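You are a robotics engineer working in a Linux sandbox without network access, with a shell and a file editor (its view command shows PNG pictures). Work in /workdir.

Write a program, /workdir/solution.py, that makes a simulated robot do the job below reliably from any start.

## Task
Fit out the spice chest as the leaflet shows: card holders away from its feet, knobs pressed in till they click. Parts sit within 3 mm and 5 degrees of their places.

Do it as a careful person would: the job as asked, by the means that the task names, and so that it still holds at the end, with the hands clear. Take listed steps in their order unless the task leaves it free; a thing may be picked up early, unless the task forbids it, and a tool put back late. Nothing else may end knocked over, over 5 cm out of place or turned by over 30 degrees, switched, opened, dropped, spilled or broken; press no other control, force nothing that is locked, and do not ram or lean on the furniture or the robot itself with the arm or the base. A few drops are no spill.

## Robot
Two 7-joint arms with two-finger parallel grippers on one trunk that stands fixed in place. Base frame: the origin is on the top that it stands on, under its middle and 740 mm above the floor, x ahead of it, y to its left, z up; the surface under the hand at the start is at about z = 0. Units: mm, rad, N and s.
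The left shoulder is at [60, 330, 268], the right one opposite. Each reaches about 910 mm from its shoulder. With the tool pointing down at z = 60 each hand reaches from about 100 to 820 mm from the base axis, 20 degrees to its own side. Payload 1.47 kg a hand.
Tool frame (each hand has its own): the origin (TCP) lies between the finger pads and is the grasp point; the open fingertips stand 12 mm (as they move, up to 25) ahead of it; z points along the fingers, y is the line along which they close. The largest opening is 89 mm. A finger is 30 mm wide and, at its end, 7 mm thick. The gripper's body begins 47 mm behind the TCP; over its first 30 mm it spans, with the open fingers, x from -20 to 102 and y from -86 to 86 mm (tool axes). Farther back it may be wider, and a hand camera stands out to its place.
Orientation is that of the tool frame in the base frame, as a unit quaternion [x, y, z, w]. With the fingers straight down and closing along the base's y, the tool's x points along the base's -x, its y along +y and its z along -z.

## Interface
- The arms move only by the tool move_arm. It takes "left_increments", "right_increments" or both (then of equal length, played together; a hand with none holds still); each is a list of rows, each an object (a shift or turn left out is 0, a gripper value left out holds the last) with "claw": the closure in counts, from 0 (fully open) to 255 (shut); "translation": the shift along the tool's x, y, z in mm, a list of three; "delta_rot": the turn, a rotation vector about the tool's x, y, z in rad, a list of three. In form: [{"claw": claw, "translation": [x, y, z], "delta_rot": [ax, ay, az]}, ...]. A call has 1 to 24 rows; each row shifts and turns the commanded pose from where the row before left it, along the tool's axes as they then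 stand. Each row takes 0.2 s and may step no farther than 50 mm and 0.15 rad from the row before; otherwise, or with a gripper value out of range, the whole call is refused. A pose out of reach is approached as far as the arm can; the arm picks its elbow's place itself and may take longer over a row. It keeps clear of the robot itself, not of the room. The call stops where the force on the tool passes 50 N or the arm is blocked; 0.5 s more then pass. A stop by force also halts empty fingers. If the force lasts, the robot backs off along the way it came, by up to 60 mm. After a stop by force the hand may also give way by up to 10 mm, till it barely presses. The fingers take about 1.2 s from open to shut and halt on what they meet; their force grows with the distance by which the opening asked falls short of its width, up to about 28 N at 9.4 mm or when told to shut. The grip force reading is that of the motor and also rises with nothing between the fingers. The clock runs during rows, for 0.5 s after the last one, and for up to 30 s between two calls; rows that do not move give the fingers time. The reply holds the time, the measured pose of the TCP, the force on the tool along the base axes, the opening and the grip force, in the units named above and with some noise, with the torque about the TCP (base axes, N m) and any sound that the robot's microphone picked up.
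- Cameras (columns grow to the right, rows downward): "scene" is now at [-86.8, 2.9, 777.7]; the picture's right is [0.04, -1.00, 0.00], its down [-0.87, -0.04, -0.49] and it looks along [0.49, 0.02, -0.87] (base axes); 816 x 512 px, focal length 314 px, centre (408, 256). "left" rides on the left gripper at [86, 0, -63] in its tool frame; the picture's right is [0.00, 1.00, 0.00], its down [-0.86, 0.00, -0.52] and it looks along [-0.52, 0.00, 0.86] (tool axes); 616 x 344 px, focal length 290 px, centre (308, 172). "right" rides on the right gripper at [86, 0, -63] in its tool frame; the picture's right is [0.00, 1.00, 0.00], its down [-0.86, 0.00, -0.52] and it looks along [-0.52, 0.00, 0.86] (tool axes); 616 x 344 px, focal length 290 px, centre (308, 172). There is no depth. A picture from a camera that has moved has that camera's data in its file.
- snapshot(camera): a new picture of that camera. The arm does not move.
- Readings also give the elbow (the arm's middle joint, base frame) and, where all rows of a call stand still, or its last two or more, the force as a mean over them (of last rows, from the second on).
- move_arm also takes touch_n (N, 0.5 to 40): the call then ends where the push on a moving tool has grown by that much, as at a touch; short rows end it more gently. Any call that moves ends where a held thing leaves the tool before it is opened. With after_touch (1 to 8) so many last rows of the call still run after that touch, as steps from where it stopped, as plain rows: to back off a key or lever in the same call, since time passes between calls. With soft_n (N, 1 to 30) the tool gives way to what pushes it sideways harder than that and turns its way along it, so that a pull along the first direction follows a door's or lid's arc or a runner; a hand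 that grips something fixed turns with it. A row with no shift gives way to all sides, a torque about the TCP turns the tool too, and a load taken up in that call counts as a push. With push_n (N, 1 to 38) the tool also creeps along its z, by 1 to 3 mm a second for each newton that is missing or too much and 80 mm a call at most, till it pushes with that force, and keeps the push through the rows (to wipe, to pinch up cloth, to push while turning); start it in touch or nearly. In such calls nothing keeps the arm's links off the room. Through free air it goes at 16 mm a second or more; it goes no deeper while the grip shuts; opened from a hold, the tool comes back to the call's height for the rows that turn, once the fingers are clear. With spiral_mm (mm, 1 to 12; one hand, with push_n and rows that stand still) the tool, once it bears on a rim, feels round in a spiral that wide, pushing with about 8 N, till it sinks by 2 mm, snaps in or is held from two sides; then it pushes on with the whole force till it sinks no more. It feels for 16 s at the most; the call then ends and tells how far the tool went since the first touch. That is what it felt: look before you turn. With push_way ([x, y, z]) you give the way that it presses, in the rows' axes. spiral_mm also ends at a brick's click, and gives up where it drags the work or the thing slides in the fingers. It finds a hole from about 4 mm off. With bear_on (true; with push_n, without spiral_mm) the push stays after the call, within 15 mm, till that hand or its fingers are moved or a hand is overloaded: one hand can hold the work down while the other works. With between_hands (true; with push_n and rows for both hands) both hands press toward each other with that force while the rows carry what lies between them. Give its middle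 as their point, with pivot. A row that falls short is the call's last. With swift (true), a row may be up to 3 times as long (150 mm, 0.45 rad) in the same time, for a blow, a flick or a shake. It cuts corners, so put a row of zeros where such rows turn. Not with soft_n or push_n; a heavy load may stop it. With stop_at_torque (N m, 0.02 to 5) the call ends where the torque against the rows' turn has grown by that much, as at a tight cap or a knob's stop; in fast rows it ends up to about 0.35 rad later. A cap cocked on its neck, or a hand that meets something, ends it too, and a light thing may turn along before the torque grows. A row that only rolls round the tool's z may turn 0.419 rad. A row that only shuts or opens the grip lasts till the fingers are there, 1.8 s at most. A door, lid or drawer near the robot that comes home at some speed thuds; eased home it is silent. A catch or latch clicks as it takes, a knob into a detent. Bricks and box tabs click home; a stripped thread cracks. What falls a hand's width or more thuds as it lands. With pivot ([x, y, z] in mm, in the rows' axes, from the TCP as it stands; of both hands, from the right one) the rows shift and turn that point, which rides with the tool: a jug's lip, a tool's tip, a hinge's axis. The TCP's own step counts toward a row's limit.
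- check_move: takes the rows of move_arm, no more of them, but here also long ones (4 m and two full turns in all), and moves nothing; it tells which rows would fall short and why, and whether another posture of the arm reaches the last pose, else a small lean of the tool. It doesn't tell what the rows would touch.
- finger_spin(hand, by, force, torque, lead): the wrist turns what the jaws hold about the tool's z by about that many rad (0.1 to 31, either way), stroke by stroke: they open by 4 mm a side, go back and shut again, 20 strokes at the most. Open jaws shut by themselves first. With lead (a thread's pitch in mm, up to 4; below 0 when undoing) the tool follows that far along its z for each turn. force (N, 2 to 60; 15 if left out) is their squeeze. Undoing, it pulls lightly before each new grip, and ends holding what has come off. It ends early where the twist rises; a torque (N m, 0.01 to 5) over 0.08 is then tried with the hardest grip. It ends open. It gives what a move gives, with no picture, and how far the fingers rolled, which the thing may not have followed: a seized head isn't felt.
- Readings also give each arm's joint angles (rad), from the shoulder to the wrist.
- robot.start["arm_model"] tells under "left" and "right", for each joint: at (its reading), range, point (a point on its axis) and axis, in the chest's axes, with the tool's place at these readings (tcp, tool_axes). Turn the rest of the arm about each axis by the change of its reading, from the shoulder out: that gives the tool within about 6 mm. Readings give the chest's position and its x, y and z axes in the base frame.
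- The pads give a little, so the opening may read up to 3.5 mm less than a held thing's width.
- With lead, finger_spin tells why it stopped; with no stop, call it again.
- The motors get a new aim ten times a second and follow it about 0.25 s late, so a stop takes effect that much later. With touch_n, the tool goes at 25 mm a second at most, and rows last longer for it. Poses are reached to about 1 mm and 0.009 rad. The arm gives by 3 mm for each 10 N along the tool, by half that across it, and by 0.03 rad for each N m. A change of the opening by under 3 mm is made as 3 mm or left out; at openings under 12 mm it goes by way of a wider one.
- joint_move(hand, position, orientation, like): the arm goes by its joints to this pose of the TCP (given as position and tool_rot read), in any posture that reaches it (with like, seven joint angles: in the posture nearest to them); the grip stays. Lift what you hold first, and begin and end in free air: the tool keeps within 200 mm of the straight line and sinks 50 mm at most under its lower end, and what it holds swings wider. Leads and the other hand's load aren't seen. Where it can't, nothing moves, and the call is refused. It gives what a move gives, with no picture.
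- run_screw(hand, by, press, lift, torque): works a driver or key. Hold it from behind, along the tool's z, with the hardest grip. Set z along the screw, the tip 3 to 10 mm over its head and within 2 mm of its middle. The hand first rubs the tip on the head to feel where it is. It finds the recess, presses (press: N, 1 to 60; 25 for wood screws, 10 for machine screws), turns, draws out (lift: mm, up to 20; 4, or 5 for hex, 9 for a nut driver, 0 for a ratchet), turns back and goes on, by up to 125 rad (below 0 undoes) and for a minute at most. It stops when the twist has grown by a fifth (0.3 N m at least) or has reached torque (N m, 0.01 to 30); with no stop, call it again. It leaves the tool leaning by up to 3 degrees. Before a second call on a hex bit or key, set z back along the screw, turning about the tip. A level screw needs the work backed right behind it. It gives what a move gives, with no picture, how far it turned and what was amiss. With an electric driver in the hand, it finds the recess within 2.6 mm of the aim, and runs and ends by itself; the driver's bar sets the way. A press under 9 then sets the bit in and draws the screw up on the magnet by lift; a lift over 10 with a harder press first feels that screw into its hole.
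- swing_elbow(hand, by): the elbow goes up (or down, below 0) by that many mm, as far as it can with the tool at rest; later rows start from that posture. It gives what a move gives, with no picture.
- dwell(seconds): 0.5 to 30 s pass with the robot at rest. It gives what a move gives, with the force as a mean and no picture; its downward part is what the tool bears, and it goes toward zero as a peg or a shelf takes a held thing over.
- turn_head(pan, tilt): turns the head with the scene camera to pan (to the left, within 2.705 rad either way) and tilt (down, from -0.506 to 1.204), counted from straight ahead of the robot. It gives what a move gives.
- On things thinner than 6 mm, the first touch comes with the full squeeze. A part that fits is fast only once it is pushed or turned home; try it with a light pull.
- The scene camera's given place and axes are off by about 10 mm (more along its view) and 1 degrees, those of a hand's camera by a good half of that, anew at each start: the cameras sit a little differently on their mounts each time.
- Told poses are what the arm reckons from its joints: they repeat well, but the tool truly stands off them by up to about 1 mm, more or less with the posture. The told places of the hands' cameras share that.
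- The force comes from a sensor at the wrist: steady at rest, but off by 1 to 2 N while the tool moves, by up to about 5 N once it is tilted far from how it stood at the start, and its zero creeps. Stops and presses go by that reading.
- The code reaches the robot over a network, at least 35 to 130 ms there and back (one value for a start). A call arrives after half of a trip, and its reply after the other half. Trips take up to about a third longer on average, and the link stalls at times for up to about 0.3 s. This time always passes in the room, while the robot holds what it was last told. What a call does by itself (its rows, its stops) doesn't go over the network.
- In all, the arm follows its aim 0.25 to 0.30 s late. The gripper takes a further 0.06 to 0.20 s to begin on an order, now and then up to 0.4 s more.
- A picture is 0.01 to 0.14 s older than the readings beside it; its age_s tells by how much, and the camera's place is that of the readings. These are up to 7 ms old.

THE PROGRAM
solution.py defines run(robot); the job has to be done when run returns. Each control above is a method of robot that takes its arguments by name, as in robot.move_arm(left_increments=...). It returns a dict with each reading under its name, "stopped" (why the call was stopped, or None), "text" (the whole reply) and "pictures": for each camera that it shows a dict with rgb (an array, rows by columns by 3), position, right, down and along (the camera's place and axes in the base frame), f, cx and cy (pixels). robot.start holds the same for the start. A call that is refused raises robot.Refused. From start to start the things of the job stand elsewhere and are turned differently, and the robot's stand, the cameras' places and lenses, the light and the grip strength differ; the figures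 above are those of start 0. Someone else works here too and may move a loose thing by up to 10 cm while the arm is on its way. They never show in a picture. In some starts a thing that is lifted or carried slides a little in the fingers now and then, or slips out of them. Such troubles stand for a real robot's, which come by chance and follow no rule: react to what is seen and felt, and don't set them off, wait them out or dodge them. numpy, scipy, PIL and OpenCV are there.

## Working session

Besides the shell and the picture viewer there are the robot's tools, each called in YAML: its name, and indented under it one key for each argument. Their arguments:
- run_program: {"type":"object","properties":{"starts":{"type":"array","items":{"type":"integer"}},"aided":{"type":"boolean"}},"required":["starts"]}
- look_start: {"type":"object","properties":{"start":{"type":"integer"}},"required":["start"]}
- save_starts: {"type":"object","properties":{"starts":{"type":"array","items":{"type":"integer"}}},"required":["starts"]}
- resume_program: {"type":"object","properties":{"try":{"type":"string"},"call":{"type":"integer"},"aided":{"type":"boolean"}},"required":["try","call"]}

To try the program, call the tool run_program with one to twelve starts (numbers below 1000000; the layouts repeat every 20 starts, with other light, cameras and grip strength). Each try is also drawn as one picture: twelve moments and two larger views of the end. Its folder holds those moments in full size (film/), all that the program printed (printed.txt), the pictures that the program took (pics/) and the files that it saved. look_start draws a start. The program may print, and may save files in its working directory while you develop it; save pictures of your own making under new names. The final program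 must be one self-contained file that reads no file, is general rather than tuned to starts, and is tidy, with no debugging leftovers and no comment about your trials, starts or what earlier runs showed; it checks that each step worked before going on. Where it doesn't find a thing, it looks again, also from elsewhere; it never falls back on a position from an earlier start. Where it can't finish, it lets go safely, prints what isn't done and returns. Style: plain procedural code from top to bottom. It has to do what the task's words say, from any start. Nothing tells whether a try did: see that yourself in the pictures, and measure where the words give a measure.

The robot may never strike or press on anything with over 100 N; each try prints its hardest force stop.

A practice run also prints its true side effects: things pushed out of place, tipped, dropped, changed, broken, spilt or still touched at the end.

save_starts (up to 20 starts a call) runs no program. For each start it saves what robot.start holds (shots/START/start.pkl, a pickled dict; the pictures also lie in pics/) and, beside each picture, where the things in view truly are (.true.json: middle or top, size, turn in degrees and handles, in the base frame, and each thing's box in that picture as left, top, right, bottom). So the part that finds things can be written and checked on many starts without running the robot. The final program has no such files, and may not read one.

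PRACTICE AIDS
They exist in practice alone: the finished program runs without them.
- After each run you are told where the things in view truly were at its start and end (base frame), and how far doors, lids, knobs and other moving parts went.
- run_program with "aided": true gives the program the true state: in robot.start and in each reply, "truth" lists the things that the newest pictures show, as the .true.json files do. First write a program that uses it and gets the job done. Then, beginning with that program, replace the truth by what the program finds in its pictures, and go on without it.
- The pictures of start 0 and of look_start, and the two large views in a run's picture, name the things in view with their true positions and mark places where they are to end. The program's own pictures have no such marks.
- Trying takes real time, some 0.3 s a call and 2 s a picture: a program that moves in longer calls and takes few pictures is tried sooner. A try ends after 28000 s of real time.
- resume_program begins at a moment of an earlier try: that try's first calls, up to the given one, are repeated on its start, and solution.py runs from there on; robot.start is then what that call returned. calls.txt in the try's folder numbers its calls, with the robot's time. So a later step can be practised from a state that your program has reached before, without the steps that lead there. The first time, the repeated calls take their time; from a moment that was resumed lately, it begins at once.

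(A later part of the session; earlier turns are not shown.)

View /workdir/pics/a.png

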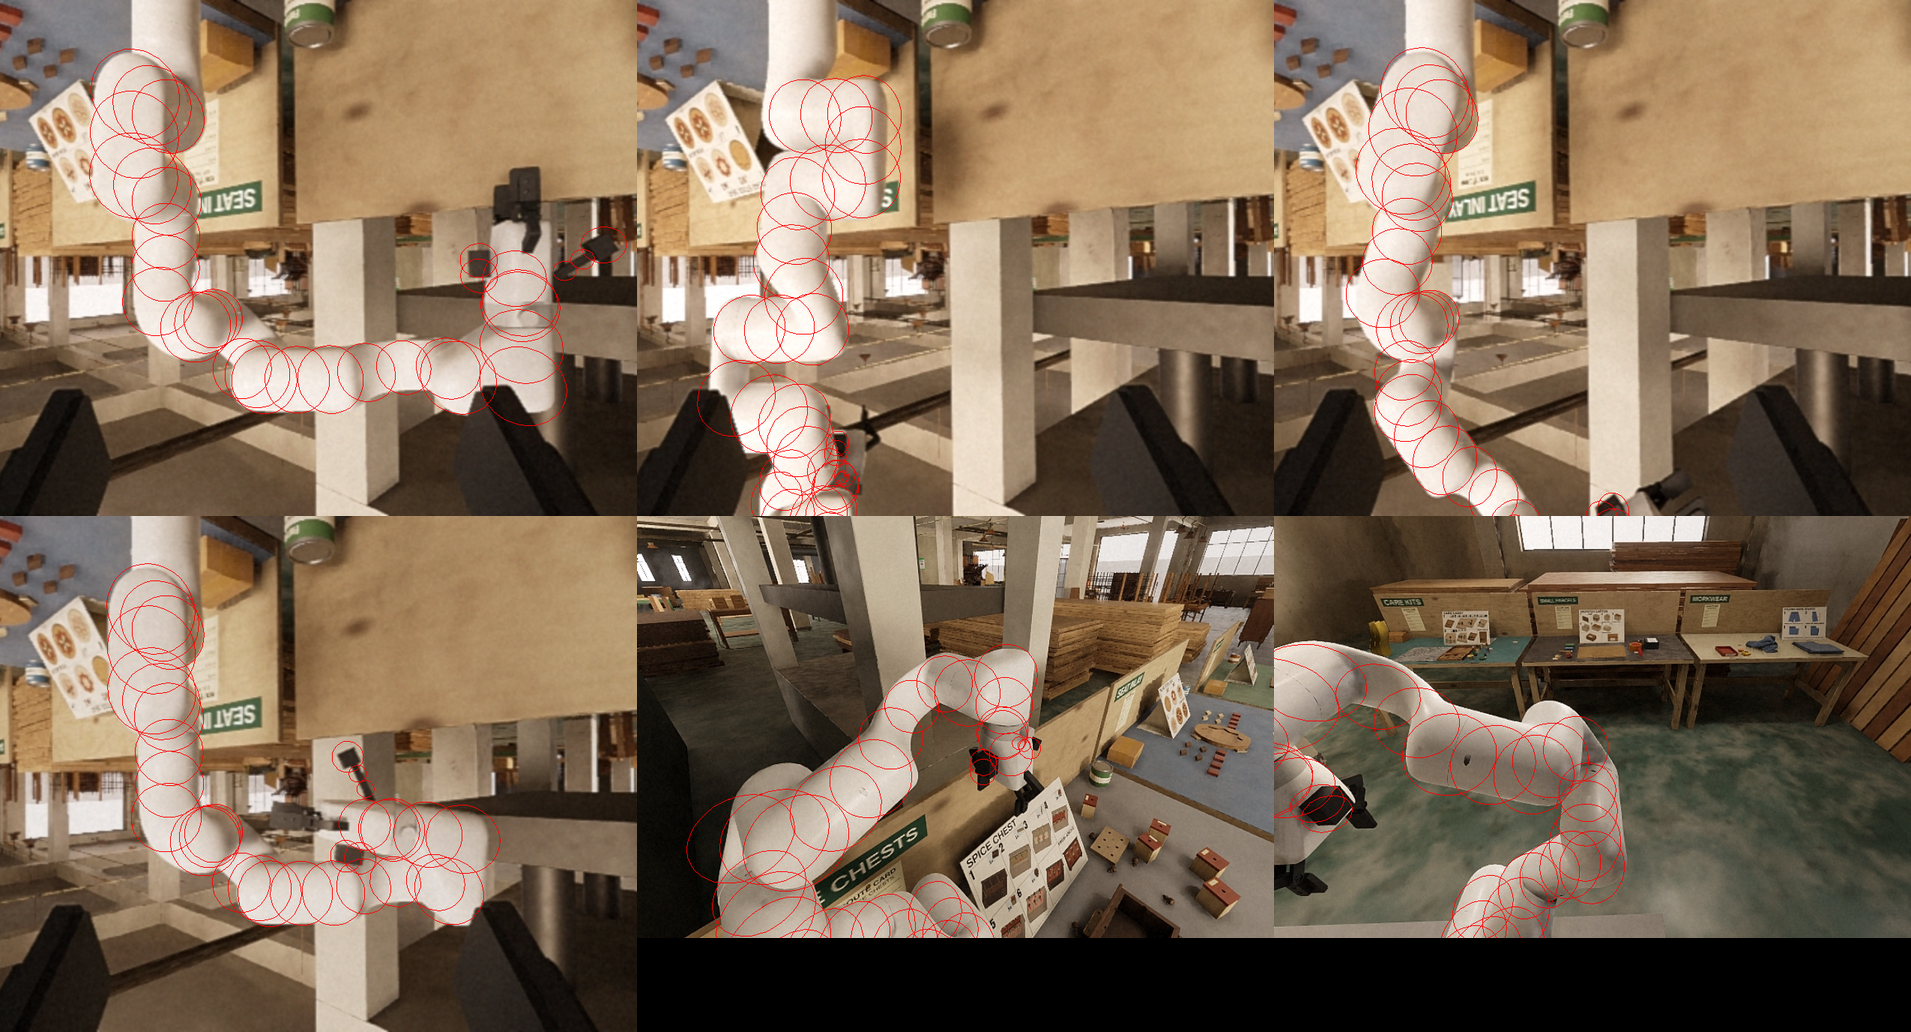

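```bash
cd /workdir && ls -la && cat src/1_base.py && ls runs shots dev
```

```text
total 44
drwxr-xr-x  8 agent agent 4096 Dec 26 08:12 .
drwxr-xr-x 22 root  root  4096 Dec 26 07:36 ..
drwxr-xr-x  2 agent agent 4096 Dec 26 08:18 dev
drwxr-xr-x  2 agent agent 4096 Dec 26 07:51 pics
drwxr-xr-x 13 agent agent 4096 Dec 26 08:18 runs
drwxr-xr-x 22 agent agent 4096 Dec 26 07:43 shots
-rw-r--r--  1 agent agent 5150 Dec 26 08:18 solution.py
drwxr-xr-x  2 agent agent 4096 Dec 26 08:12 src
drwxr-xr-x  3 agent agent 4096 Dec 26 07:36 start0
"""Fits out the spice chest: long divider, short dividers, deep drawers, shallow drawers, knobs.

Poses are 4 x 4 matrices in mm. Every part is measured by fitting its model to pictures: where it
lies, again in the fingers, and once more in its place.
"""
import itertools

import cv2
import numpy as np
from scipy.spatial.transform import Rotation

HANDS = ("left", "right")
UP = np.array([0.0, 0.0, 1.0])


class Trouble(Exception):
    """A step did not work out."""


# ---------------------------------------------------------------- poses

def shift(x=0.0, y=0.0, z=0.0):
    T = np.eye(4)
    T[:3, 3] = x, y, z
    return T


def twist(step):
    """The pose for three shifts and a rotation vector."""
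    T = shift(*step[:3])
    T[:3, :3] = Rotation.from_rotvec(step[3:]).as_matrix()
    return T


def turn(axis, degrees):
    T = np.eye(4)
    i, j = {"x": (1, 2), "y": (2, 0), "z": (0, 1)}[axis]
    T[i, i] = T[j, j] = np.cos(np.radians(degrees))
    T[j, i] = np.sin(np.radians(degrees))
    T[i, j] = -T[j, i]
    return T


def inv(T):
    return np.linalg.inv(T)


def apply(T, points):
    return np.asarray(points, float) @ np.swapaxes(T[..., :3, :3], -1, -2) + (
        T[:3, 3] if T.ndim == 2 else T[..., None, :3, 3])


def unit(v):
    v = np.asarray(v, float)
    return v / np.maximum(np.linalg.norm(v, axis=-1, keepdims=True), 1e-9)


def rotation_vector(T):
    return Rotation.from_matrix(T[..., :3, :3]).as_rotvec()


def heading(T):
    return np.degrees(np.arctan2(T[1, 0], T[0, 0]))


def apart(A, B):
    """The distance in mm and the angle in degrees between two poses."""
    return np.linalg.norm(A[:3, 3] - B[:3, 3]), np.degrees(np.linalg.norm(rotation_vector(inv(A) @ B)))


def frame_along(origin, z):
    """A pose at origin whose z axis is z."""
    T = shift(*origin)
    z = unit(z)
    x = unit(np.cross(np.eye(3)[np.argmin(np.abs(z))], z))
    T[:3, :3] = np.column_stack([x, np.cross(z, x), z])
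    return T


def raised(T, height):
    return shift(z=height) @ T


DOWN = turn("x", 180)


# ---------------------------------------------------------------- the arms

def arm_chain(model, trunk):
    """The fixed transforms between an arm's joints, from the robot's own description."""
    frames = [trunk @ frame_along(p, a) for p, a in zip(model["point"], model["axis"])]
    tool = shift(*model["tcp"])
    tool[:3, :3] = Rotation.from_matrix(np.transpose(model["tool_axes"])).as_matrix()
    frames.append(trunk @ tool)
    links = [frames[0]] + [inv(a) @ b for a, b in zip(frames, frames[1:])]
    return {"links": links, "at": np.array(model["at"]), "range": np.array(model["range"]),
            "side": np.sign(frames[0][2, 2]), "shoulder": frames[1][:3, 3]}


def forward(arm, q):
    """Tool poses, joint points and joint axes for rows of joint angles."""
    q = np.atleast_2d(q) - arm["at"]
    T = np.tile(arm["links"][0], (len(q), 1, 1))
    points, axes = np.empty((2, len(q), 7, 3))
    for i in range(7):
        points[:, i], axes[:, i] = T[:, :3, 3], T[:, :3, 2]
        c, s = np.cos(q[:, i, None]), np.sin(q[:, i, None])
        T[:, :, 0], T[:, :, 1] = c * T[:, :, 0] + s * T[:, :, 1], c * T[:, :, 1] - s * T[:, :, 0]
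        T = T @ arm["links"][i + 1]
    return T, points, axes


def inverse(arm, goals, seeds, swivel=1.0, steps=30):
    """Joint angles near the seeds that reach the goals, and which of them do so clear of the limits."""
    q = np.array(seeds, float)
    low, high = arm["range"][:, 0] + 0.1, arm["range"][:, 1] - 0.1
    low[3] = 0.62
    ease = np.array([1, 1, swivel, 1, 1, 1, 1.0])
    todo = np.arange(len(q))
    for _ in range(steps):
        T, points, axes = forward(arm, q[todo])
        error = np.hstack([(goals[todo, :3, 3] - T[:, :3, 3]) / 300,
                           rotation_vector(goals[todo, :3, :3] @ T[:, :3, :3].transpose(0, 2, 1))])
        off = np.abs(error).max(1) > 5e-4
        todo = todo[off]
        if not len(todo):
            break
        J = np.concatenate([np.cross(axes[off], T[off, None, :3, 3] - points[off]) / 300, axes[off]], 2) * ease[:, None]
        step = ease * (J @ np.linalg.solve(J.transpose(0, 2, 1) @ J + 1e-3 * np.eye(6), error[off, :, None]))[..., 0]
        q[todo] += step * np.minimum(1, 0.5 / np.abs(step[:, :6]).max(1, keepdims=True).clip(1e-9))
        q[:, :6] = np.clip(q[:, :6], low[:6], high[:6])
    good = np.ones(len(q), bool)
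    good[todo] = False
    if swivel < 1:
        q[:, 6] = (q[:, 6] + np.pi) % (2 * np.pi) - np.pi
    return q, good & (q[:, 6] > low[6]) & (q[:, 6] < high[6])


def postures(arm, goals, swivel):
    """Elbow-up postures for the goals, with the upper arm rolled by about swivel."""
    wrist = goals[:, :3, 3] - 240 * goals[:, :3, 2] - arm["shoulder"]
    seeds = np.tile([0.0, 0.2, swivel, 1.8, 0.0, 1.3, 0.0], (len(goals), 1))
    seeds[:, 0] = arm["side"] * np.arctan2(wrist[:, 1], wrist[:, 0]) - 0.8 * swivel
    T = forward(arm, seeds)[0]
    local = T[:, :3, :3].transpose(0, 2, 1) @ goals[:, :3, :3]
    seeds[:, 6] = arm["side"] * np.arctan2(local[:, 1, 0] - local[:, 0, 1], local[:, 0, 0] + local[:, 1, 1])
    return inverse(arm, goals, seeds, swivel=0.05)


# Balls that cover an arm: joint point, (axis, distance along it) twice, radius.
ARM_BALLS = [(1, 1, 0, 2, 0, 50), (1, 1, 45, 2, 0, 50), (1, 1, 85, 2, 0, 52), (1, 1, 85, 2, 50, 52),
             (1, 1, 85, 2, 100, 52), (1, 1, 40, 2, 105, 50), (1, 1, 0, 2, 120, 48), (1, 1, 0, 2, 170, 47),
             (1, 1, 0, 2, 215, 47), (1, 1, 20, 2, 260, 47), (3, 3, 20, 2, 0, 47), (3, 3, -25, 2, 0, 45),
             (3, 3, -65, 2, 0, 45), (4, 3, -65, 4, -300, 45), (4, 3, -30, 4, -270, 47), (4, 3, 0, 4, -255, 45),
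             (4, 3, 0, 4, -210, 44), (4, 3, 0, 4, -165, 44), (4, 5, -35, 4, -115, 40), (4, 5, -62, 4, -60, 38),
             (5, 5, -55, 6, 0, 42), (5, 5, -5, 6, 0, 46), (6, 5, 0, 6, -105, 48), (6, 5, 0, 6, -55, 46),
             (6, 5, 0, 6, -5, 44)]


def arm_balls(arm, q):
    """Tool poses and the balls (x, y, z, radius) round the arm's links."""
    T, points, axes = forward(arm, q)
    axes = axes * arm["side"]
    balls = np.empty((len(T), len(ARM_BALLS), 4))
    for k, (joint, a, along_a, b, along_b, radius) in enumerate(ARM_BALLS):
        balls[:, k, :3] = points[:, joint] + along_a * axes[:, a] + along_b * axes[:, b]
        balls[:, k, 3] = radius
    return T, balls


def tip_reach(width):
    """How far the fingertips stand ahead of the TCP: they swing on 55 mm links."""
    return np.sqrt(55.0 ** 2 - (width / 2 - 8.9) ** 2) - 30.0


def hand_balls(width):
    """The balls round the gripper at an opening, in tool axes."""
    tip, half = tip_reach(width), width / 2
    balls = []
    for s in (-1, 1):
        balls += [(x, s * (half + 3.5), tip - z, 3.5) for x in (-12.5, -6, 0, 6, 12.5) for z in (3.5, 10)]
        balls += [(x, s * (half + 6.5), tip - z, 7) for x in (-10, 0, 10) for z in (19, 29, 39)]
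        balls += [(x, s * (half + 10), tip - 50, 11) for x in (-8, 8)]
        balls += [(0, s * (half + 24), tip - 62, 13), (0, s * (half + 35), tip - 76, 14)]
        balls += [(x, s * y, -57, 13) for x in (-16, 16) for y in (14, 40)]
        balls += [(0, s * 22, z, 37) for z in (-85, -120)]
    balls += [(-46, 0, -95, 22), (-46, 0, -115, 22), (0, 0, -150, 42), (94, 0, -79, 22), (72, 0, -96, 12),
              (52, 0, -110, 12)]
    return np.array(balls, float)


def carried(T, balls):
    """Balls given in tool axes, at tool poses T."""
    radii = np.broadcast_to(balls[:, 3:], (len(T), len(balls), 1))
    return np.concatenate([apply(T, balls[:, :3]), radii], 2)
dev:
base0.py
m1.py
m2.pkl
m2.py
m3.py
m4.py
m5.py
mont.py
vis0.py

runs:
002_start1
003_start0
004_start0
005_start0
006_start0
007_start0
008_start0
008_start10
008_start6
009_start0
010_start0

shots:
0
1
10
11
12
13
14
15
16
17
18
19
2
3
4
5
6
7
8
9
```

```bash
cd /workdir && cat dev/base0.py dev/vis0.py && cat solution.py | tail -80
```

```text
import numpy as np, time, os, sys
from scipy.spatial.transform import Rotation as Rot
S={}
def note(r):
    S['r']=r
    return r
def pose(h):
    r=S['r']; return np.array(r[h+'_position'],float), Rot.from_quat(r[h+'_tool_rot']).as_matrix()
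def down(yaw):
    c,s=np.cos(yaw),np.sin(yaw)
    return np.array([[c,s,0],[s,-c,0],[0,0,-1.]])
def rows_to(p0,R0,p1,R1,step=45,astep=0.14):
    rv=Rot.from_matrix(R0.T@R1).as_rotvec()
    n=int(max(1,np.ceil(np.linalg.norm(p1-p0)/step),np.ceil(np.linalg.norm(rv)/astep)))
    out=[];R=R0
    for i in range(n):
        out.append({'translation':(R.T@(p1-p0)/n).tolist(),'delta_rot':(rv/n).tolist()})
        R=R@Rot.from_rotvec(rv/n).as_matrix()
    return out
def go(robot,h,p,R,claw=None,**k):
    p0,R0=pose(h)
    rows=rows_to(p0,R0,np.array(p,float),R)
    if claw is not None: rows[0]['claw']=claw
    for i in range(0,len(rows),24):
        r=note(robot.move_arm(**{h+'_increments':rows[i:i+24]},**k))
    p1,R1=pose(h)
    print(h,'go',np.round(p,1),'err',np.round(p1-p,1),np.round(Rot.from_matrix(R1@R.T).as_rotvec(),3),r['stopped'],r[h+'_joint angles'],r['clock'],list(r['pictures']))
    return r
CAM=np.array([86,0,-63.])
def cam_pose(target,dirn,dist,up):
    a=np.array(dirn,float);a/=np.linalg.norm(a)
    d=-np.array(up,float);d-=a*(a@d);d/=np.linalg.norm(d)
    r=np.cross(d,a)
    C=np.array([r,d,a]).T
    T=np.array([[0,1,0],[-0.8545,0,-0.5194],[-0.5194,0,0.8545]]).T
    R=C@T.T
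    return np.array(target)-a*dist-R@CAM,R
import json
def rotm(a,t):
    K=np.array([[0,-a[2],a[1]],[a[2],0,-a[0]],[-a[1],a[0],0]]); return np.eye(3)+np.sin(t)*K+(1-np.cos(t))*K@K
def fk(h,q):
    m=S['arm'][h]; R=np.eye(3); t=np.array([0,0,268.]); P=[];A=[]
    for i in range(7):
        a=np.array(m['axis'][i]);a=a/np.linalg.norm(a);p=np.array(m['point'][i])
        P.append(R@p+t);A.append(R@a); r=rotm(a,q[i]-m['at'][i]); t=t+R@(p-r@p); R=R@r
    return R@m['tcp']+t,R@np.array(m['tool_axes']).T,np.array(P),np.array(A)
def ik(h,p,R,q0):
    q=np.array(q0,float); rg=np.array(S['arm'][h]['range'])
    for it in range(200):
        tp,tR,P,A=fk(h,q); e=np.r_[(p-tp)/300,Rot.from_matrix(R@tR.T).as_rotvec()]
        if np.linalg.norm(e)<1e-5: return q
        J=np.vstack([np.cross(A,tp-P).T/300,A.T]); d=J.T@np.linalg.solve(J@J.T+1e-4*np.eye(6),e)
        q=q+d*min(1,.3/np.abs(d).max()); q[6]=(q[6]+np.pi)%(2*np.pi)-np.pi; q=np.clip(q,rg[:,0]+.02,rg[:,1]-.02)
def jgo(robot,h,p,R):
    p=np.array(p,float)
    a=np.arctan2(p[1]-(330 if h=='left' else -330),p[0]-60)*(-1 if h=='left' else 1)
    q=None
    for j7 in (0,2,-2):
        q=ik(h,p,R,[a,-.2,0,1.9,0,1.4,j7])
        if q is not None: break
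    if q is None: print('no ik',p); return
    t0=S['r']['clock']
    try: r=note(robot.joint_move(hand=h,position=p.tolist(),orientation=Rot.from_matrix(R).as_quat().tolist(),like=q.tolist()))
    except robot.Refused as e: print('refused',e); return
    p1,R1=pose(h)
    print(h,'jgo',np.round(p),'err',np.round(p1-p,1),np.round(Rot.from_matrix(R1@R.T).as_rotvec(),3),r['stopped'],np.round(q,2),np.round(r[h+'_joint angles']-q,2),round(r['clock']-t0,1))
    return r
LOG=[]
def snap(robot,c):
    r=robot.snapshot(camera=c)
    LOG.append({k:v for k,v in S['r'].items() if k not in('pictures','text','truth','arm_model')}); LOG[-1]['cam']=c
    json.dump(LOG,open('snaps.json','w'))
    return r
import numpy as np, cv2, json, glob
from PIL import Image
from scipy.spatial.transform import Rotation as Rot
from scipy.optimize import least_squares
from scipy.ndimage import map_coordinates
def load(f):
    j=json.load(open(f[:-4]+'.json'))
    R=np.array([j['right'],j['down'],j['along']]).T
    U,_,V=np.linalg.svd(R)
    rgb=np.array(Image.open(f).convert('RGB'))
    return dict(p=np.array(j['position'],float),R=U@V,f=j['f'],cx=j['cx'],cy=j['cy'],rgb=rgb,name=f,k=0.,
        img=cv2.GaussianBlur(rgb.astype(np.float32),(0,0),0.6))
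def corr(c,x):
    d=dict(c); d['p']=c['p']+c['R']@x[:3]; d['R']=c['R']@Rot.from_rotvec(np.array(x[3:6])/100).as_matrix()
    if len(x)>6: d['f']=c['f']+x[6]; d['k']=x[7]/100
    if len(x)>8: d['cx']=c['cx']+x[8]; d['cy']=c['cy']+x[9]
    return d
def proj(c,P):
    q=(np.asarray(P,float)-c['p'])@c['R']; u=q[...,:2]/q[...,2:]
    u=u*(1+c['k']*(u**2).sum(-1,keepdims=True))
    return u*c['f']+[c['cx']-.5,c['cy']-.5]
def ray(c,uv):
    uv=np.asarray(uv,float)
    return np.concatenate([(uv-[c['cx']-.5,c['cy']-.5])/c['f'],np.ones(uv.shape[:-1]+(1,))],-1)@c['R'].T
def onplane(c,uv,z):
    d=ray(c,uv); return c['p']+d*((z-c['p'][2])/d[...,2])[...,None]
def frame(x,y,yaw,z=0):
    T=np.eye(4);T[:3,:3]=Rot.from_euler('z',yaw).as_matrix();T[:3,3]=x,y,z;return T
def inframe(c,T):
    d=dict(c); d['p']=T[:3,:3].T@(c['p']-T[:3,3]); d['R']=T[:3,:3].T@c['R']; return d
def rect(c,o,ex,ey,w,h,s):
    X,Y=np.meshgrid(np.arange(int(w*s))/s,np.arange(int(h*s))/s)
    uv=proj(c,np.array(o)+X[...,None]*np.array(ex)+Y[...,None]*np.array(ey)).astype(np.float32)
    return cv2.remap(c['rgb'],uv[...,0],uv[...,1],cv2.INTER_CUBIC)
def search(c,uv,n,w):
    t=np.arange(-w-1,w+1.01,0.5)
    q=uv[:,None]+t[None,:,None]*n[:,None]
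    q=q.astype(np.float32)
    v=cv2.remap(c['img'],q[...,0],q[...,1],cv2.INTER_CUBIC,borderMode=cv2.BORDER_REPLICATE)
    g=np.linalg.norm(v[:,2:]-v[:,:-2],axis=2); tt=t[1:-1]
    i=np.argmax(g[:,1:-1],1)+1; a=np.arange(len(i))
    l,m,r=g[a,i-1],g[a,i],g[a,i+1]
    ok=(m>=l)&(m>=r)&(m>8)
    off=tt[i]+0.25*(l-r)/np.minimum(l-2*m+r,-1e-6)
    return off,ok,m
def fit(views,model,x0,free,widths,prior=None,ns=20,show=False):
    """model(x,i) -> (camera, segments)"""
    x=np.array(x0,float); free=np.array(free)
    t=(np.arange(ns)+.5)/ns
    def pts(x,i):
        c,S=model(x,i); S=np.array(S,float)
        P=S[:,None,0]*(1-t)[None,:,None]+S[:,None,1]*t[None,:,None]
        return c,P.reshape(-1,3),np.repeat(S[:,1]-S[:,0],ns,0)
    for w in widths:
        obs=[]
        for i in range(len(views)):
            c,P,D=pts(x,i); uv=proj(c,P); d=proj(c,P+D*1e-3)-uv; d/=np.linalg.norm(d,axis=1)[:,None]
            n=np.c_[-d[:,1],d[:,0]]; off,ok,m=search(c,uv,n,w)
            H,W=c['rgb'].shape[:2]
            ok&=(uv[:,0]>3)&(uv[:,0]<W-4)&(uv[:,1]>3)&(uv[:,1]<H-4)
            if 'mask' in c: ok&=~c['mask'][np.clip(uv[:,1],0,H-1).astype(int),np.clip(uv[:,0],0,W-1).astype(int)]
            obs.append((ok,uv+off[:,None]*n,n))
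        def res(z,split=False):
            y=x.copy(); y[free]=z; out=[]
            for i,(ok,q,n) in enumerate(obs):
                c,P,D=pts(y,i); out.append(((proj(c,P)-q)*n).sum(1)[ok])
            if split: return out
            if prior is not None: out.append(prior(y))
            return np.concatenate(out)
        s=least_squares(res,x[free],loss='cauchy',f_scale=max(0.3,w/6),max_nfev=15); x[free]=s.x
    return x,res(s.x,True),obs
def draw(c,S,s=2,col=(0,255,0)):
    im=cv2.resize(c['rgb'],None,fx=s,fy=s,interpolation=cv2.INTER_CUBIC)
    for a,b in S:
        q=((proj(c,np.array([a,b]))+.5)*s-.5)*16
        cv2.line(im,tuple(q[0].astype(int)),tuple(q[1].astype(int)),col,1,cv2.LINE_AA,4)
    return im
    rows=rows_to(p0,R0,np.array(p,float),R)
    if claw is not None: rows[0]['claw']=claw
    for i in range(0,len(rows),24):
        r=note(robot.move_arm(**{h+'_increments':rows[i:i+24]},**k))
    p1,R1=pose(h)
    print(h,'go',np.round(p,1),'err',np.round(p1-p,1),np.round(Rot.from_matrix(R1@R.T).as_rotvec(),3),r['stopped'],r[h+'_joint angles'],r['clock'],list(r['pictures']))
    return r
CAM=np.array([86,0,-63.])
def cam_pose(target,dirn,dist,up):
    a=np.array(dirn,float);a/=np.linalg.norm(a)
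    d=-np.array(up,float);d-=a*(a@d);d/=np.linalg.norm(d)
    r=np.cross(d,a)
    C=np.array([r,d,a]).T
    T=np.array([[0,1,0],[-0.8545,0,-0.5194],[-0.5194,0,0.8545]]).T
    R=C@T.T
    return np.array(target)-a*dist-R@CAM,R
import json
def rotm(a,t):
    K=np.array([[0,-a[2],a[1]],[a[2],0,-a[0]],[-a[1],a[0],0]]); return np.eye(3)+np.sin(t)*K+(1-np.cos(t))*K@K
def fk(h,q):
    m=S['arm'][h]; R=np.eye(3); t=np.array([0,0,268.]); P=[];A=[]
    for i in range(7):
        a=np.array(m['axis'][i]);a=a/np.linalg.norm(a);p=np.array(m['point'][i])
        P.append(R@p+t);A.append(R@a); r=rotm(a,q[i]-m['at'][i]); t=t+R@(p-r@p); R=R@r
    return R@m['tcp']+t,R@np.array(m['tool_axes']).T,np.array(P),np.array(A)
def ik(h,p,R,q0):
    q=np.array(q0,float); rg=np.array(S['arm'][h]['range'])
    for it in range(200):
        tp,tR,P,A=fk(h,q); e=np.r_[(p-tp)/300,Rot.from_matrix(R@tR.T).as_rotvec()]
        if np.linalg.norm(e)<1e-5: return q
        J=np.vstack([np.cross(A,tp-P).T/300,A.T]); d=J.T@np.linalg.solve(J@J.T+1e-4*np.eye(6),e)
        q=q+d*min(1,.3/np.abs(d).max()); q[6]=(q[6]+np.pi)%(2*np.pi)-np.pi; q=np.clip(q,rg[:,0]+.02,rg[:,1]-.02)
def jgo(robot,h,p,R):
    p=np.array(p,float)
    a=np.arctan2(p[1]-(330 if h=='left' else -330),p[0]-60)*(-1 if h=='left' else 1)
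    q=None
    for j7 in (0,2,-2):
        q=ik(h,p,R,[a,-.2,0,1.9,0,1.4,j7])
        if q is not None: break
    if q is None: print('no ik',p); return
    t0=S['r']['clock']
    try: r=note(robot.joint_move(hand=h,position=p.tolist(),orientation=Rot.from_matrix(R).as_quat().tolist(),like=q.tolist()))
    except robot.Refused as e: print('refused',e); return
    p1,R1=pose(h)
    if r['stopped']: print(h,'jgo',np.round(p),'err',np.round(p1-p,1),np.round(Rot.from_matrix(R1@R.T).as_rotvec(),3),r['stopped'],np.round(q,2),np.round(r[h+'_joint angles']-q,2),round(r['clock']-t0,1))
    return r
LOG=[]
def snap(robot,c):
    r=robot.snapshot(camera=c)
    LOG.append({k:v for k,v in S['r'].items() if k not in('pictures','text','truth','arm_model')}); LOG[-1]['cam']=c
    json.dump(LOG,open('snaps.json','w'))
    return r
def run(robot):
    note(robot.start); S['arm']=robot.start['arm_model']
    def toq(h,q):
        p,R,_,_=fk(h,q)
        try: note(robot.joint_move(hand=h,position=p.tolist(),orientation=Rot.from_matrix(R).as_quat().tolist(),like=q))
        except robot.Refused as e: print(e)
    toq('right',[0,-0.9,0,2.1,0,1.94,0])
    ex=np.array([-0.7071,-0.7071,0]); ey=np.array([0.7071,-0.7071,0]); ez=np.array([0,0,1.])
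    c=np.array([451,185,0.])+ex*0.75
    def W(x,y,z): return c+ex*x+ey*y+ez*z
    h='left'; R=down(np.radians(225))
    def mv(d,n=1,tag='',**k):
        d=R.T@(ex*d[0]+ey*d[1]+ez*d[2])
        rows=[{'translation':(d/n).tolist()} for i in range(n)]
        if 'claw' in k: rows[0]['claw']=k.pop('claw')
        r=note(robot.move_arm(left_increments=rows,**k)); p,R1=pose(h); p=p-c
        if tag not in ('','up') or r['stopped']: print(tag,np.round([p@ex,p@ey,p[2]],1),np.round(Rot.from_matrix(R.T@R1).as_rotvec(),3),(r['stopped'] or '')[:60],r['left_contact_force'],r['left_torque'],r['left_grip_width'],r['left_gripper_force'],r['clock'],[k for k in r if 'sound' in k or 'heard' in k]); return r
    jgo(robot,h,W(-100,-50,330),down(np.radians(90)));jgo(robot,h,W(-245,107,300),R); jgo(robot,h,W(-245,107,130),R); mv([0,0,0],claw=170); snap(robot,h)
    mv([0,0,-45],4); snap(robot,h); mv([0,0,0],claw=255); mv([0,0,0]); snap(robot,h)
    mv([0,0,100],8); snap(robot,h)
    mv([265,-96,0],10,'carry'); snap(robot,h)
    for dx,dy in ((0,0),(0,0.6),(0,-0.6),(0,1.2),(0,-1.2),(1,0),(-1,0),(1.7,0),(-1.7,0),(0,2),(0,-2)):
        jgo(robot,h,W(20+dx,11+dy,175),R); mv([0,0,-12],6,'')
        if dx==dy==0: snap(robot,h)
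        r=mv([0,0,-14],14,'down %s %s'%(dx,dy),touch_n=4)
        if r['left_grip_width']<2: break
        mv([0,0,25],3,'up')
    snap(robot,h)
```

View /workdir/start0/pics/000_scene.png

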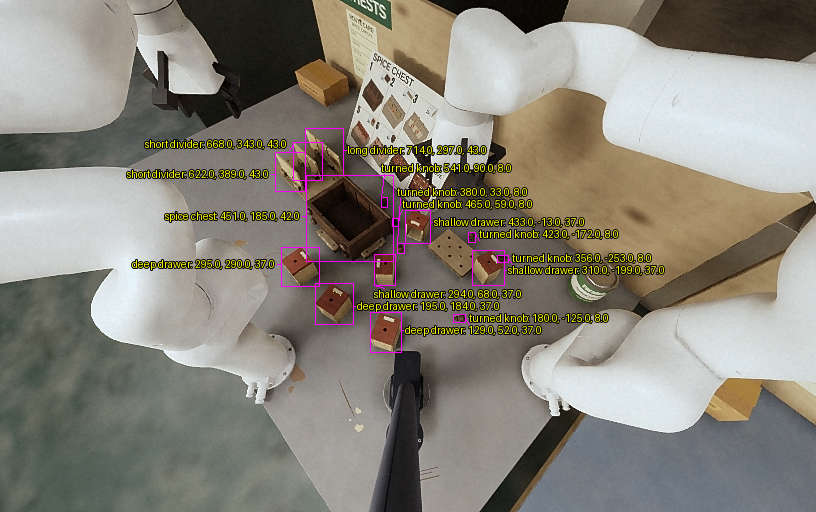

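```bash
cd /workdir && ls shots/0/pics shots/3/pics && cat shots/0/pics/*scene*.true.json | head -150 && cat runs/010_start0/printed.txt && ls runs/007_start0/pics runs/005_start0/pics runs/008_start*/pics runs/010_start0/pics
```

```text
shots/0/pics:
000_left.json
000_left.png
000_left.true.json
000_right.json
000_right.png
000_right.true.json
000_scene.json
000_scene.png
000_scene.true.json

shots/3/pics:
000_left.json
000_left.png
000_left.true.json
000_right.json
000_right.png
000_right.true.json
000_scene.json
000_scene.png
000_scene.true.json
{"time_s": 0.0, "things": [{"name": "long divider", "centre": [714.0, 297.0, 43.0], "size": [180.0, 6.0, 74.0], "yaw": -135.0, "tilt": 0, "foot_top_z": [6.0, 81.0], "box": [305, 128, 343, 175]}, {"name": "short divider", "centre": [622.0, 389.0, 43.0], "size": [120.0, 6.0, 74.0], "yaw": -135.0, "tilt": 0, "foot_top_z": [6.0, 81.0], "box": [275, 152, 305, 191]}, {"name": "short divider", "centre": [668.0, 343.0, 43.0], "size": [120.0, 6.0, 74.0], "yaw": -135.0, "tilt": 0, "foot_top_z": [6.0, 81.0], "box": [293, 142, 322, 180]}, {"name": "deep drawer", "centre": [295.0, 290.0, 37.0], "size": [53.0, 61.0, 75.0], "yaw": -136.0, "tilt": 0, "foot_top_z": [0.0, 75.0], "box": [281, 247, 319, 286]}, {"name": "deep drawer", "centre": [195.0, 184.0, 37.0], "size": [53.0, 61.0, 75.0], "yaw": -120.0, "tilt": 0, "foot_top_z": [0.0, 75.0], "box": [315, 283, 353, 324]}, {"name": "deep drawer", "centre": [129.0, 52.0, 37.0], "size": [53.0, 61.0, 75.0], "yaw": -106.0, "tilt": 0, "foot_top_z": [0.0, 75.0], "box": [370, 312, 401, 352]}, {"name": "shallow drawer", "centre": [310.0, -199.0, 37.0], "size": [53.0, 45.0, 75.0], "yaw": -149.0, "tilt": 0, "foot_top_z": [0.0, 75.0], "box": [472, 250, 504, 285]}, {"name": "shallow drawer", "centre": [294.0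, 68.0, 37.0], "size": [53.0, 45.0, 75.0], "yaw": 0.0, "tilt": 0, "foot_top_z": [0.0, 75.0], "box": [374, 254, 395, 285]}, {"name": "shallow drawer", "centre": [433.0, -13.0, 37.0], "size": [53.0, 45.0, 75.0], "yaw": 65.0, "tilt": 0, "foot_top_z": [0.0, 75.0], "box": [405, 210, 430, 243]}, {"name": "turned knob", "centre": [541.0, 90.0, 8.0], "size": [19.0, 19.0, 30.0], "yaw": 148.0, "tilt": 76, "foot_top_z": [-7.0, 23.0], "box": [381, 197, 387, 207]}, {"name": "turned knob", "centre": [356.0, -253.0, 8.0], "size": [19.0, 19.0, 30.0], "yaw": -22.0, "tilt": 76, "foot_top_z": [-7.0, 23.0], "box": [497, 255, 508, 262]}, {"name": "turned knob", "centre": [180.0, -125.0, 8.0], "size": [19.0, 19.0, 30.0], "yaw": 42.0, "tilt": 76, "foot_top_z": [-7.0, 23.0], "box": [453, 314, 465, 322]}, {"name": "turned knob", "centre": [465.0, 59.0, 8.0], "size": [19.0, 19.0, 30.0], "yaw": 165.0, "tilt": 76, "foot_top_z": [-7.0, 23.0], "box": [392, 218, 398, 226]}, {"name": "turned knob", "centre": [423.0, -172.0, 8.0], "size": [19.0, 19.0, 30.0], "yaw": -123.0, "tilt": 76, "foot_top_z": [-7.0, 23.0], "box": [468, 232, 475, 242]}, {"name": "turned knob", "centre": [380.0, 33.0, 8.0], "size": [19.0, 19.0, 30.0], "yaw": 55.0, "tilt": 76, "foot_top_z": [-7.0, 23.0], "box": [397, 243, 404, 253]}, {"name": "spice chest", "centre": [451.0, 185.0, 42.0], "size": [210.0, 156.0, 84.0], "yaw": -135.0, "tilt": 0, "foot_top_z": [0.0, 84.0], "box": [306, 175, 393, 261]}]}carry [ 20.   11.  185.1] [-0.001  0.002 -0.005]  [0.5, 0.2, -0.6] [-0.03, 0.09, -0.01] 6.0 27.4 23.3 []
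down 0 0 [ 19.9  11.6 159.3] [-0.002  0.004 -0.003] stopped in row 7 (left hand): the force on the tool changed  [0.2, 0.4, 0.7] [-0.06, 0.09, -0.02] 6.0 27.2 28.8 []
down 0 0.6 [ 19.5  12.1 159.2] [-0.002  0.004 -0.003] stopped in row 6 (left hand): the force on the tool changed  [0.0, 0.4, 0.5] [-0.07, 0.05, -0.02] 6.0 27.7 34.4 []
down 0 -0.6 [ 20.   10.5 148.8] [-0.003  0.001 -0.002]  [0.4, 0.2, -0.6] [-0.05, 0.01, -0.06] 6.0 27.5 41.8 []
down 0 1.2 [ 19.5  12.5 159.2] [-0.002  0.004 -0.003] stopped in row 7 (left hand): the force on the tool changed  [0.3, 0.6, 0.5] [-0.09, 0.11, 0.0] 6.0 27.1 47.8 []
down 0 -1.2 [ 19.9  10.3 149.1] [-0.001  0.002 -0.   ]  [0.6, -0.4, 0.0] [-0.02, -0.02, -0.07] 6.0 27.4 55.2 []
down 1 0 [ 21.   10.8 157.9] [-0.003  0.001 -0.003] stopped in row 9 (left hand): the force on the tool changed  [-0.1, 0.0, -0.6] [-0.01, 0.0, -0.01] 6.0 27.3 61.4 []
down -1 0 [ 19.2  10.9 157.9] [-0.002  0.004 -0.003] stopped in row 8 (left hand): the force on the tool changed  [-0.3, -0.4, 0.0] [-0.04, 0.04, -0.04] 6.0 27.5 67.6 []
down 1.7 0 [ 21.4  11.2 158.4] [-0.003  0.001 -0.003] stopped in row 8 (left hand): the force on the tool changed  [0.2, 0.6, 0.0] [-0.01, 0.02, -0.02] 6.0 27.6 73.8 []
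down -1.7 0 [ 18.   11.7 157.8] [-0.002 -0.001 -0.005] stopped in row 9 (left hand): the force on the tool changed  [0.4, 0.7, -0.2] [0.04, 0.0, -0.01] 6.0 27.8 80.2 []
down 0 2 [ 19.9  13.2 159.9] [-0.002  0.004 -0.003] stopped in row 7 (left hand): the force on the tool changed  [0.3, 0.5, 0.9] [-0.07, 0.1, -0.02] 6.0 27.8 86.1 []
down 0 -2 [ 21.    9.8 154.9] [ 0.003 -0.007 -0.   ] stopped in row 11 (left hand): the force on the tool changed [-0.1, -0.7, 0.4] [-0.01, -0.06, -0.01] 6.0 27.6 92.9 []
runs/005_start0/pics:
000_left.json
000_left.png
000_right.json
000_right.png
000_scene.json
000_scene.png
005_left.json
005_left.png
007_left.json
007_left.png
009_left.json
009_left.png
011_left.json
011_left.png
014_left.json
014_left.png
016_left.json
016_left.png
018_left.json
018_left.png
022_left.json
022_left.png
024_left.json
024_left.png
029_right.json
029_right.png
032_right.json
032_right.png
034_right.json
034_right.png
036_right.json
036_right.png
039_right.json
039_right.png

runs/007_start0/pics:
000_left.json
000_left.png
000_right.json
000_right.png
000_scene.json
000_scene.png
007_left.json
007_left.png
012_left.json
012_left.png
017_left.json
017_left.png
022_left.json
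022_left.png
027_left.json
027_left.png
032_left.json
032_left.png
037_left.json
037_left.png
042_left.json
042_left.png
047_left.json
047_left.png
052_left.json
052_left.png
057_left.json
057_left.png
063_right.json
063_right.png
068_right.json
068_right.png
073_right.json
073_right.png
078_right.json
078_right.png
083_right.json
083_right.png
088_right.json
088_right.png
093_right.json
093_right.png
101_right.json
101_right.png
106_right.json
106_right.png
110_right.json
110_right.png
115_right.json
115_right.png
119_right.json
119_right.png
124_right.json
124_right.png

runs/008_start0/pics:
000_left.json
000_left.png
000_right.json
000_right.png
000_scene.json
000_scene.png
005_scene.json
005_scene.png
007_scene.json
007_scene.png
009_scene.json
009_scene.png
011_scene.json
011_scene.png
013_scene.json
013_scene.png
015_scene.json
015_scene.png
016_left.json
016_left.png
017_right.json
017_right.png
019_right.json
019_right.png

runs/008_start10/pics:
000_left.json
000_left.png
000_right.json
000_right.png
000_scene.json
000_scene.png
005_scene.json
005_scene.png
007_scene.json
007_scene.png
009_scene.json
009_scene.png
011_scene.json
011_scene.png
013_scene.json
013_scene.png
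015_scene.json
015_scene.png
016_left.json
016_left.png
017_right.json
017_right.png
019_right.json
019_right.png

runs/008_start6/pics:
000_left.json
000_left.png
000_right.json
000_right.png
000_scene.json
000_scene.png
005_scene.json
005_scene.png
007_scene.json
007_scene.png
009_scene.json
009_scene.png
011_scene.json
011_scene.png
013_scene.json
013_scene.png
015_scene.json
015_scene.png
016_left.json
016_left.png
017_right.json
017_right.png
019_right.json
019_right.png

runs/010_start0/pics:
000_left.json
000_left.png
000_right.json
000_right.png
000_scene.json
000_scene.png
008_left.json
008_left.png
010_left.json
010_left.png
014_left.json
014_left.png
016_left.json
016_left.png
019_left.json
019_left.png
022_left.json
022_left.png
076_left.json
076_left.png
```

```bash
cd /workdir && cat dev/mont.py && python3 dev/mont.py pics/a.png 1 3 runs/005_start0/pics/0{05,07,11,16,18,22,24}_left.png runs/005_start0/pics/0{29,32,34,36,39}_right.png && python3 dev/mont.py pics/b.png 1 3 runs/007_start0/pics/{101,106,110,115,119,124}_right.png runs/010_start0/pics/0{08,10,14,16,19,22}_left.png
```

```text
import sys
from PIL import Image, ImageDraw
def mont(fs,out,scale=1.5,cols=2):
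    ims=[Image.open(f).convert('RGB') if isinstance(f,str) else Image.fromarray(f) for f in fs]
    w,h=int(max(i.width for i in ims)*scale),int(max(i.height for i in ims)*scale)
    W=Image.new('RGB',(w*cols,h*((len(ims)+cols-1)//cols)))
    for i,im in enumerate(ims):
        W.paste(im.resize((int(im.width*scale),int(im.height*scale)),Image.LANCZOS),((i%cols)*w,(i//cols)*h))
        if isinstance(fs[i],str): ImageDraw.Draw(W).text(((i%cols)*w+3,(i//cols)*h+3),fs[i].split('/')[-1],fill=(255,255,0))
    W.save(out)
if __name__=='__main__':
    mont(sys.argv[4:],sys.argv[1],float(sys.argv[2]),int(sys.argv[3]))
```

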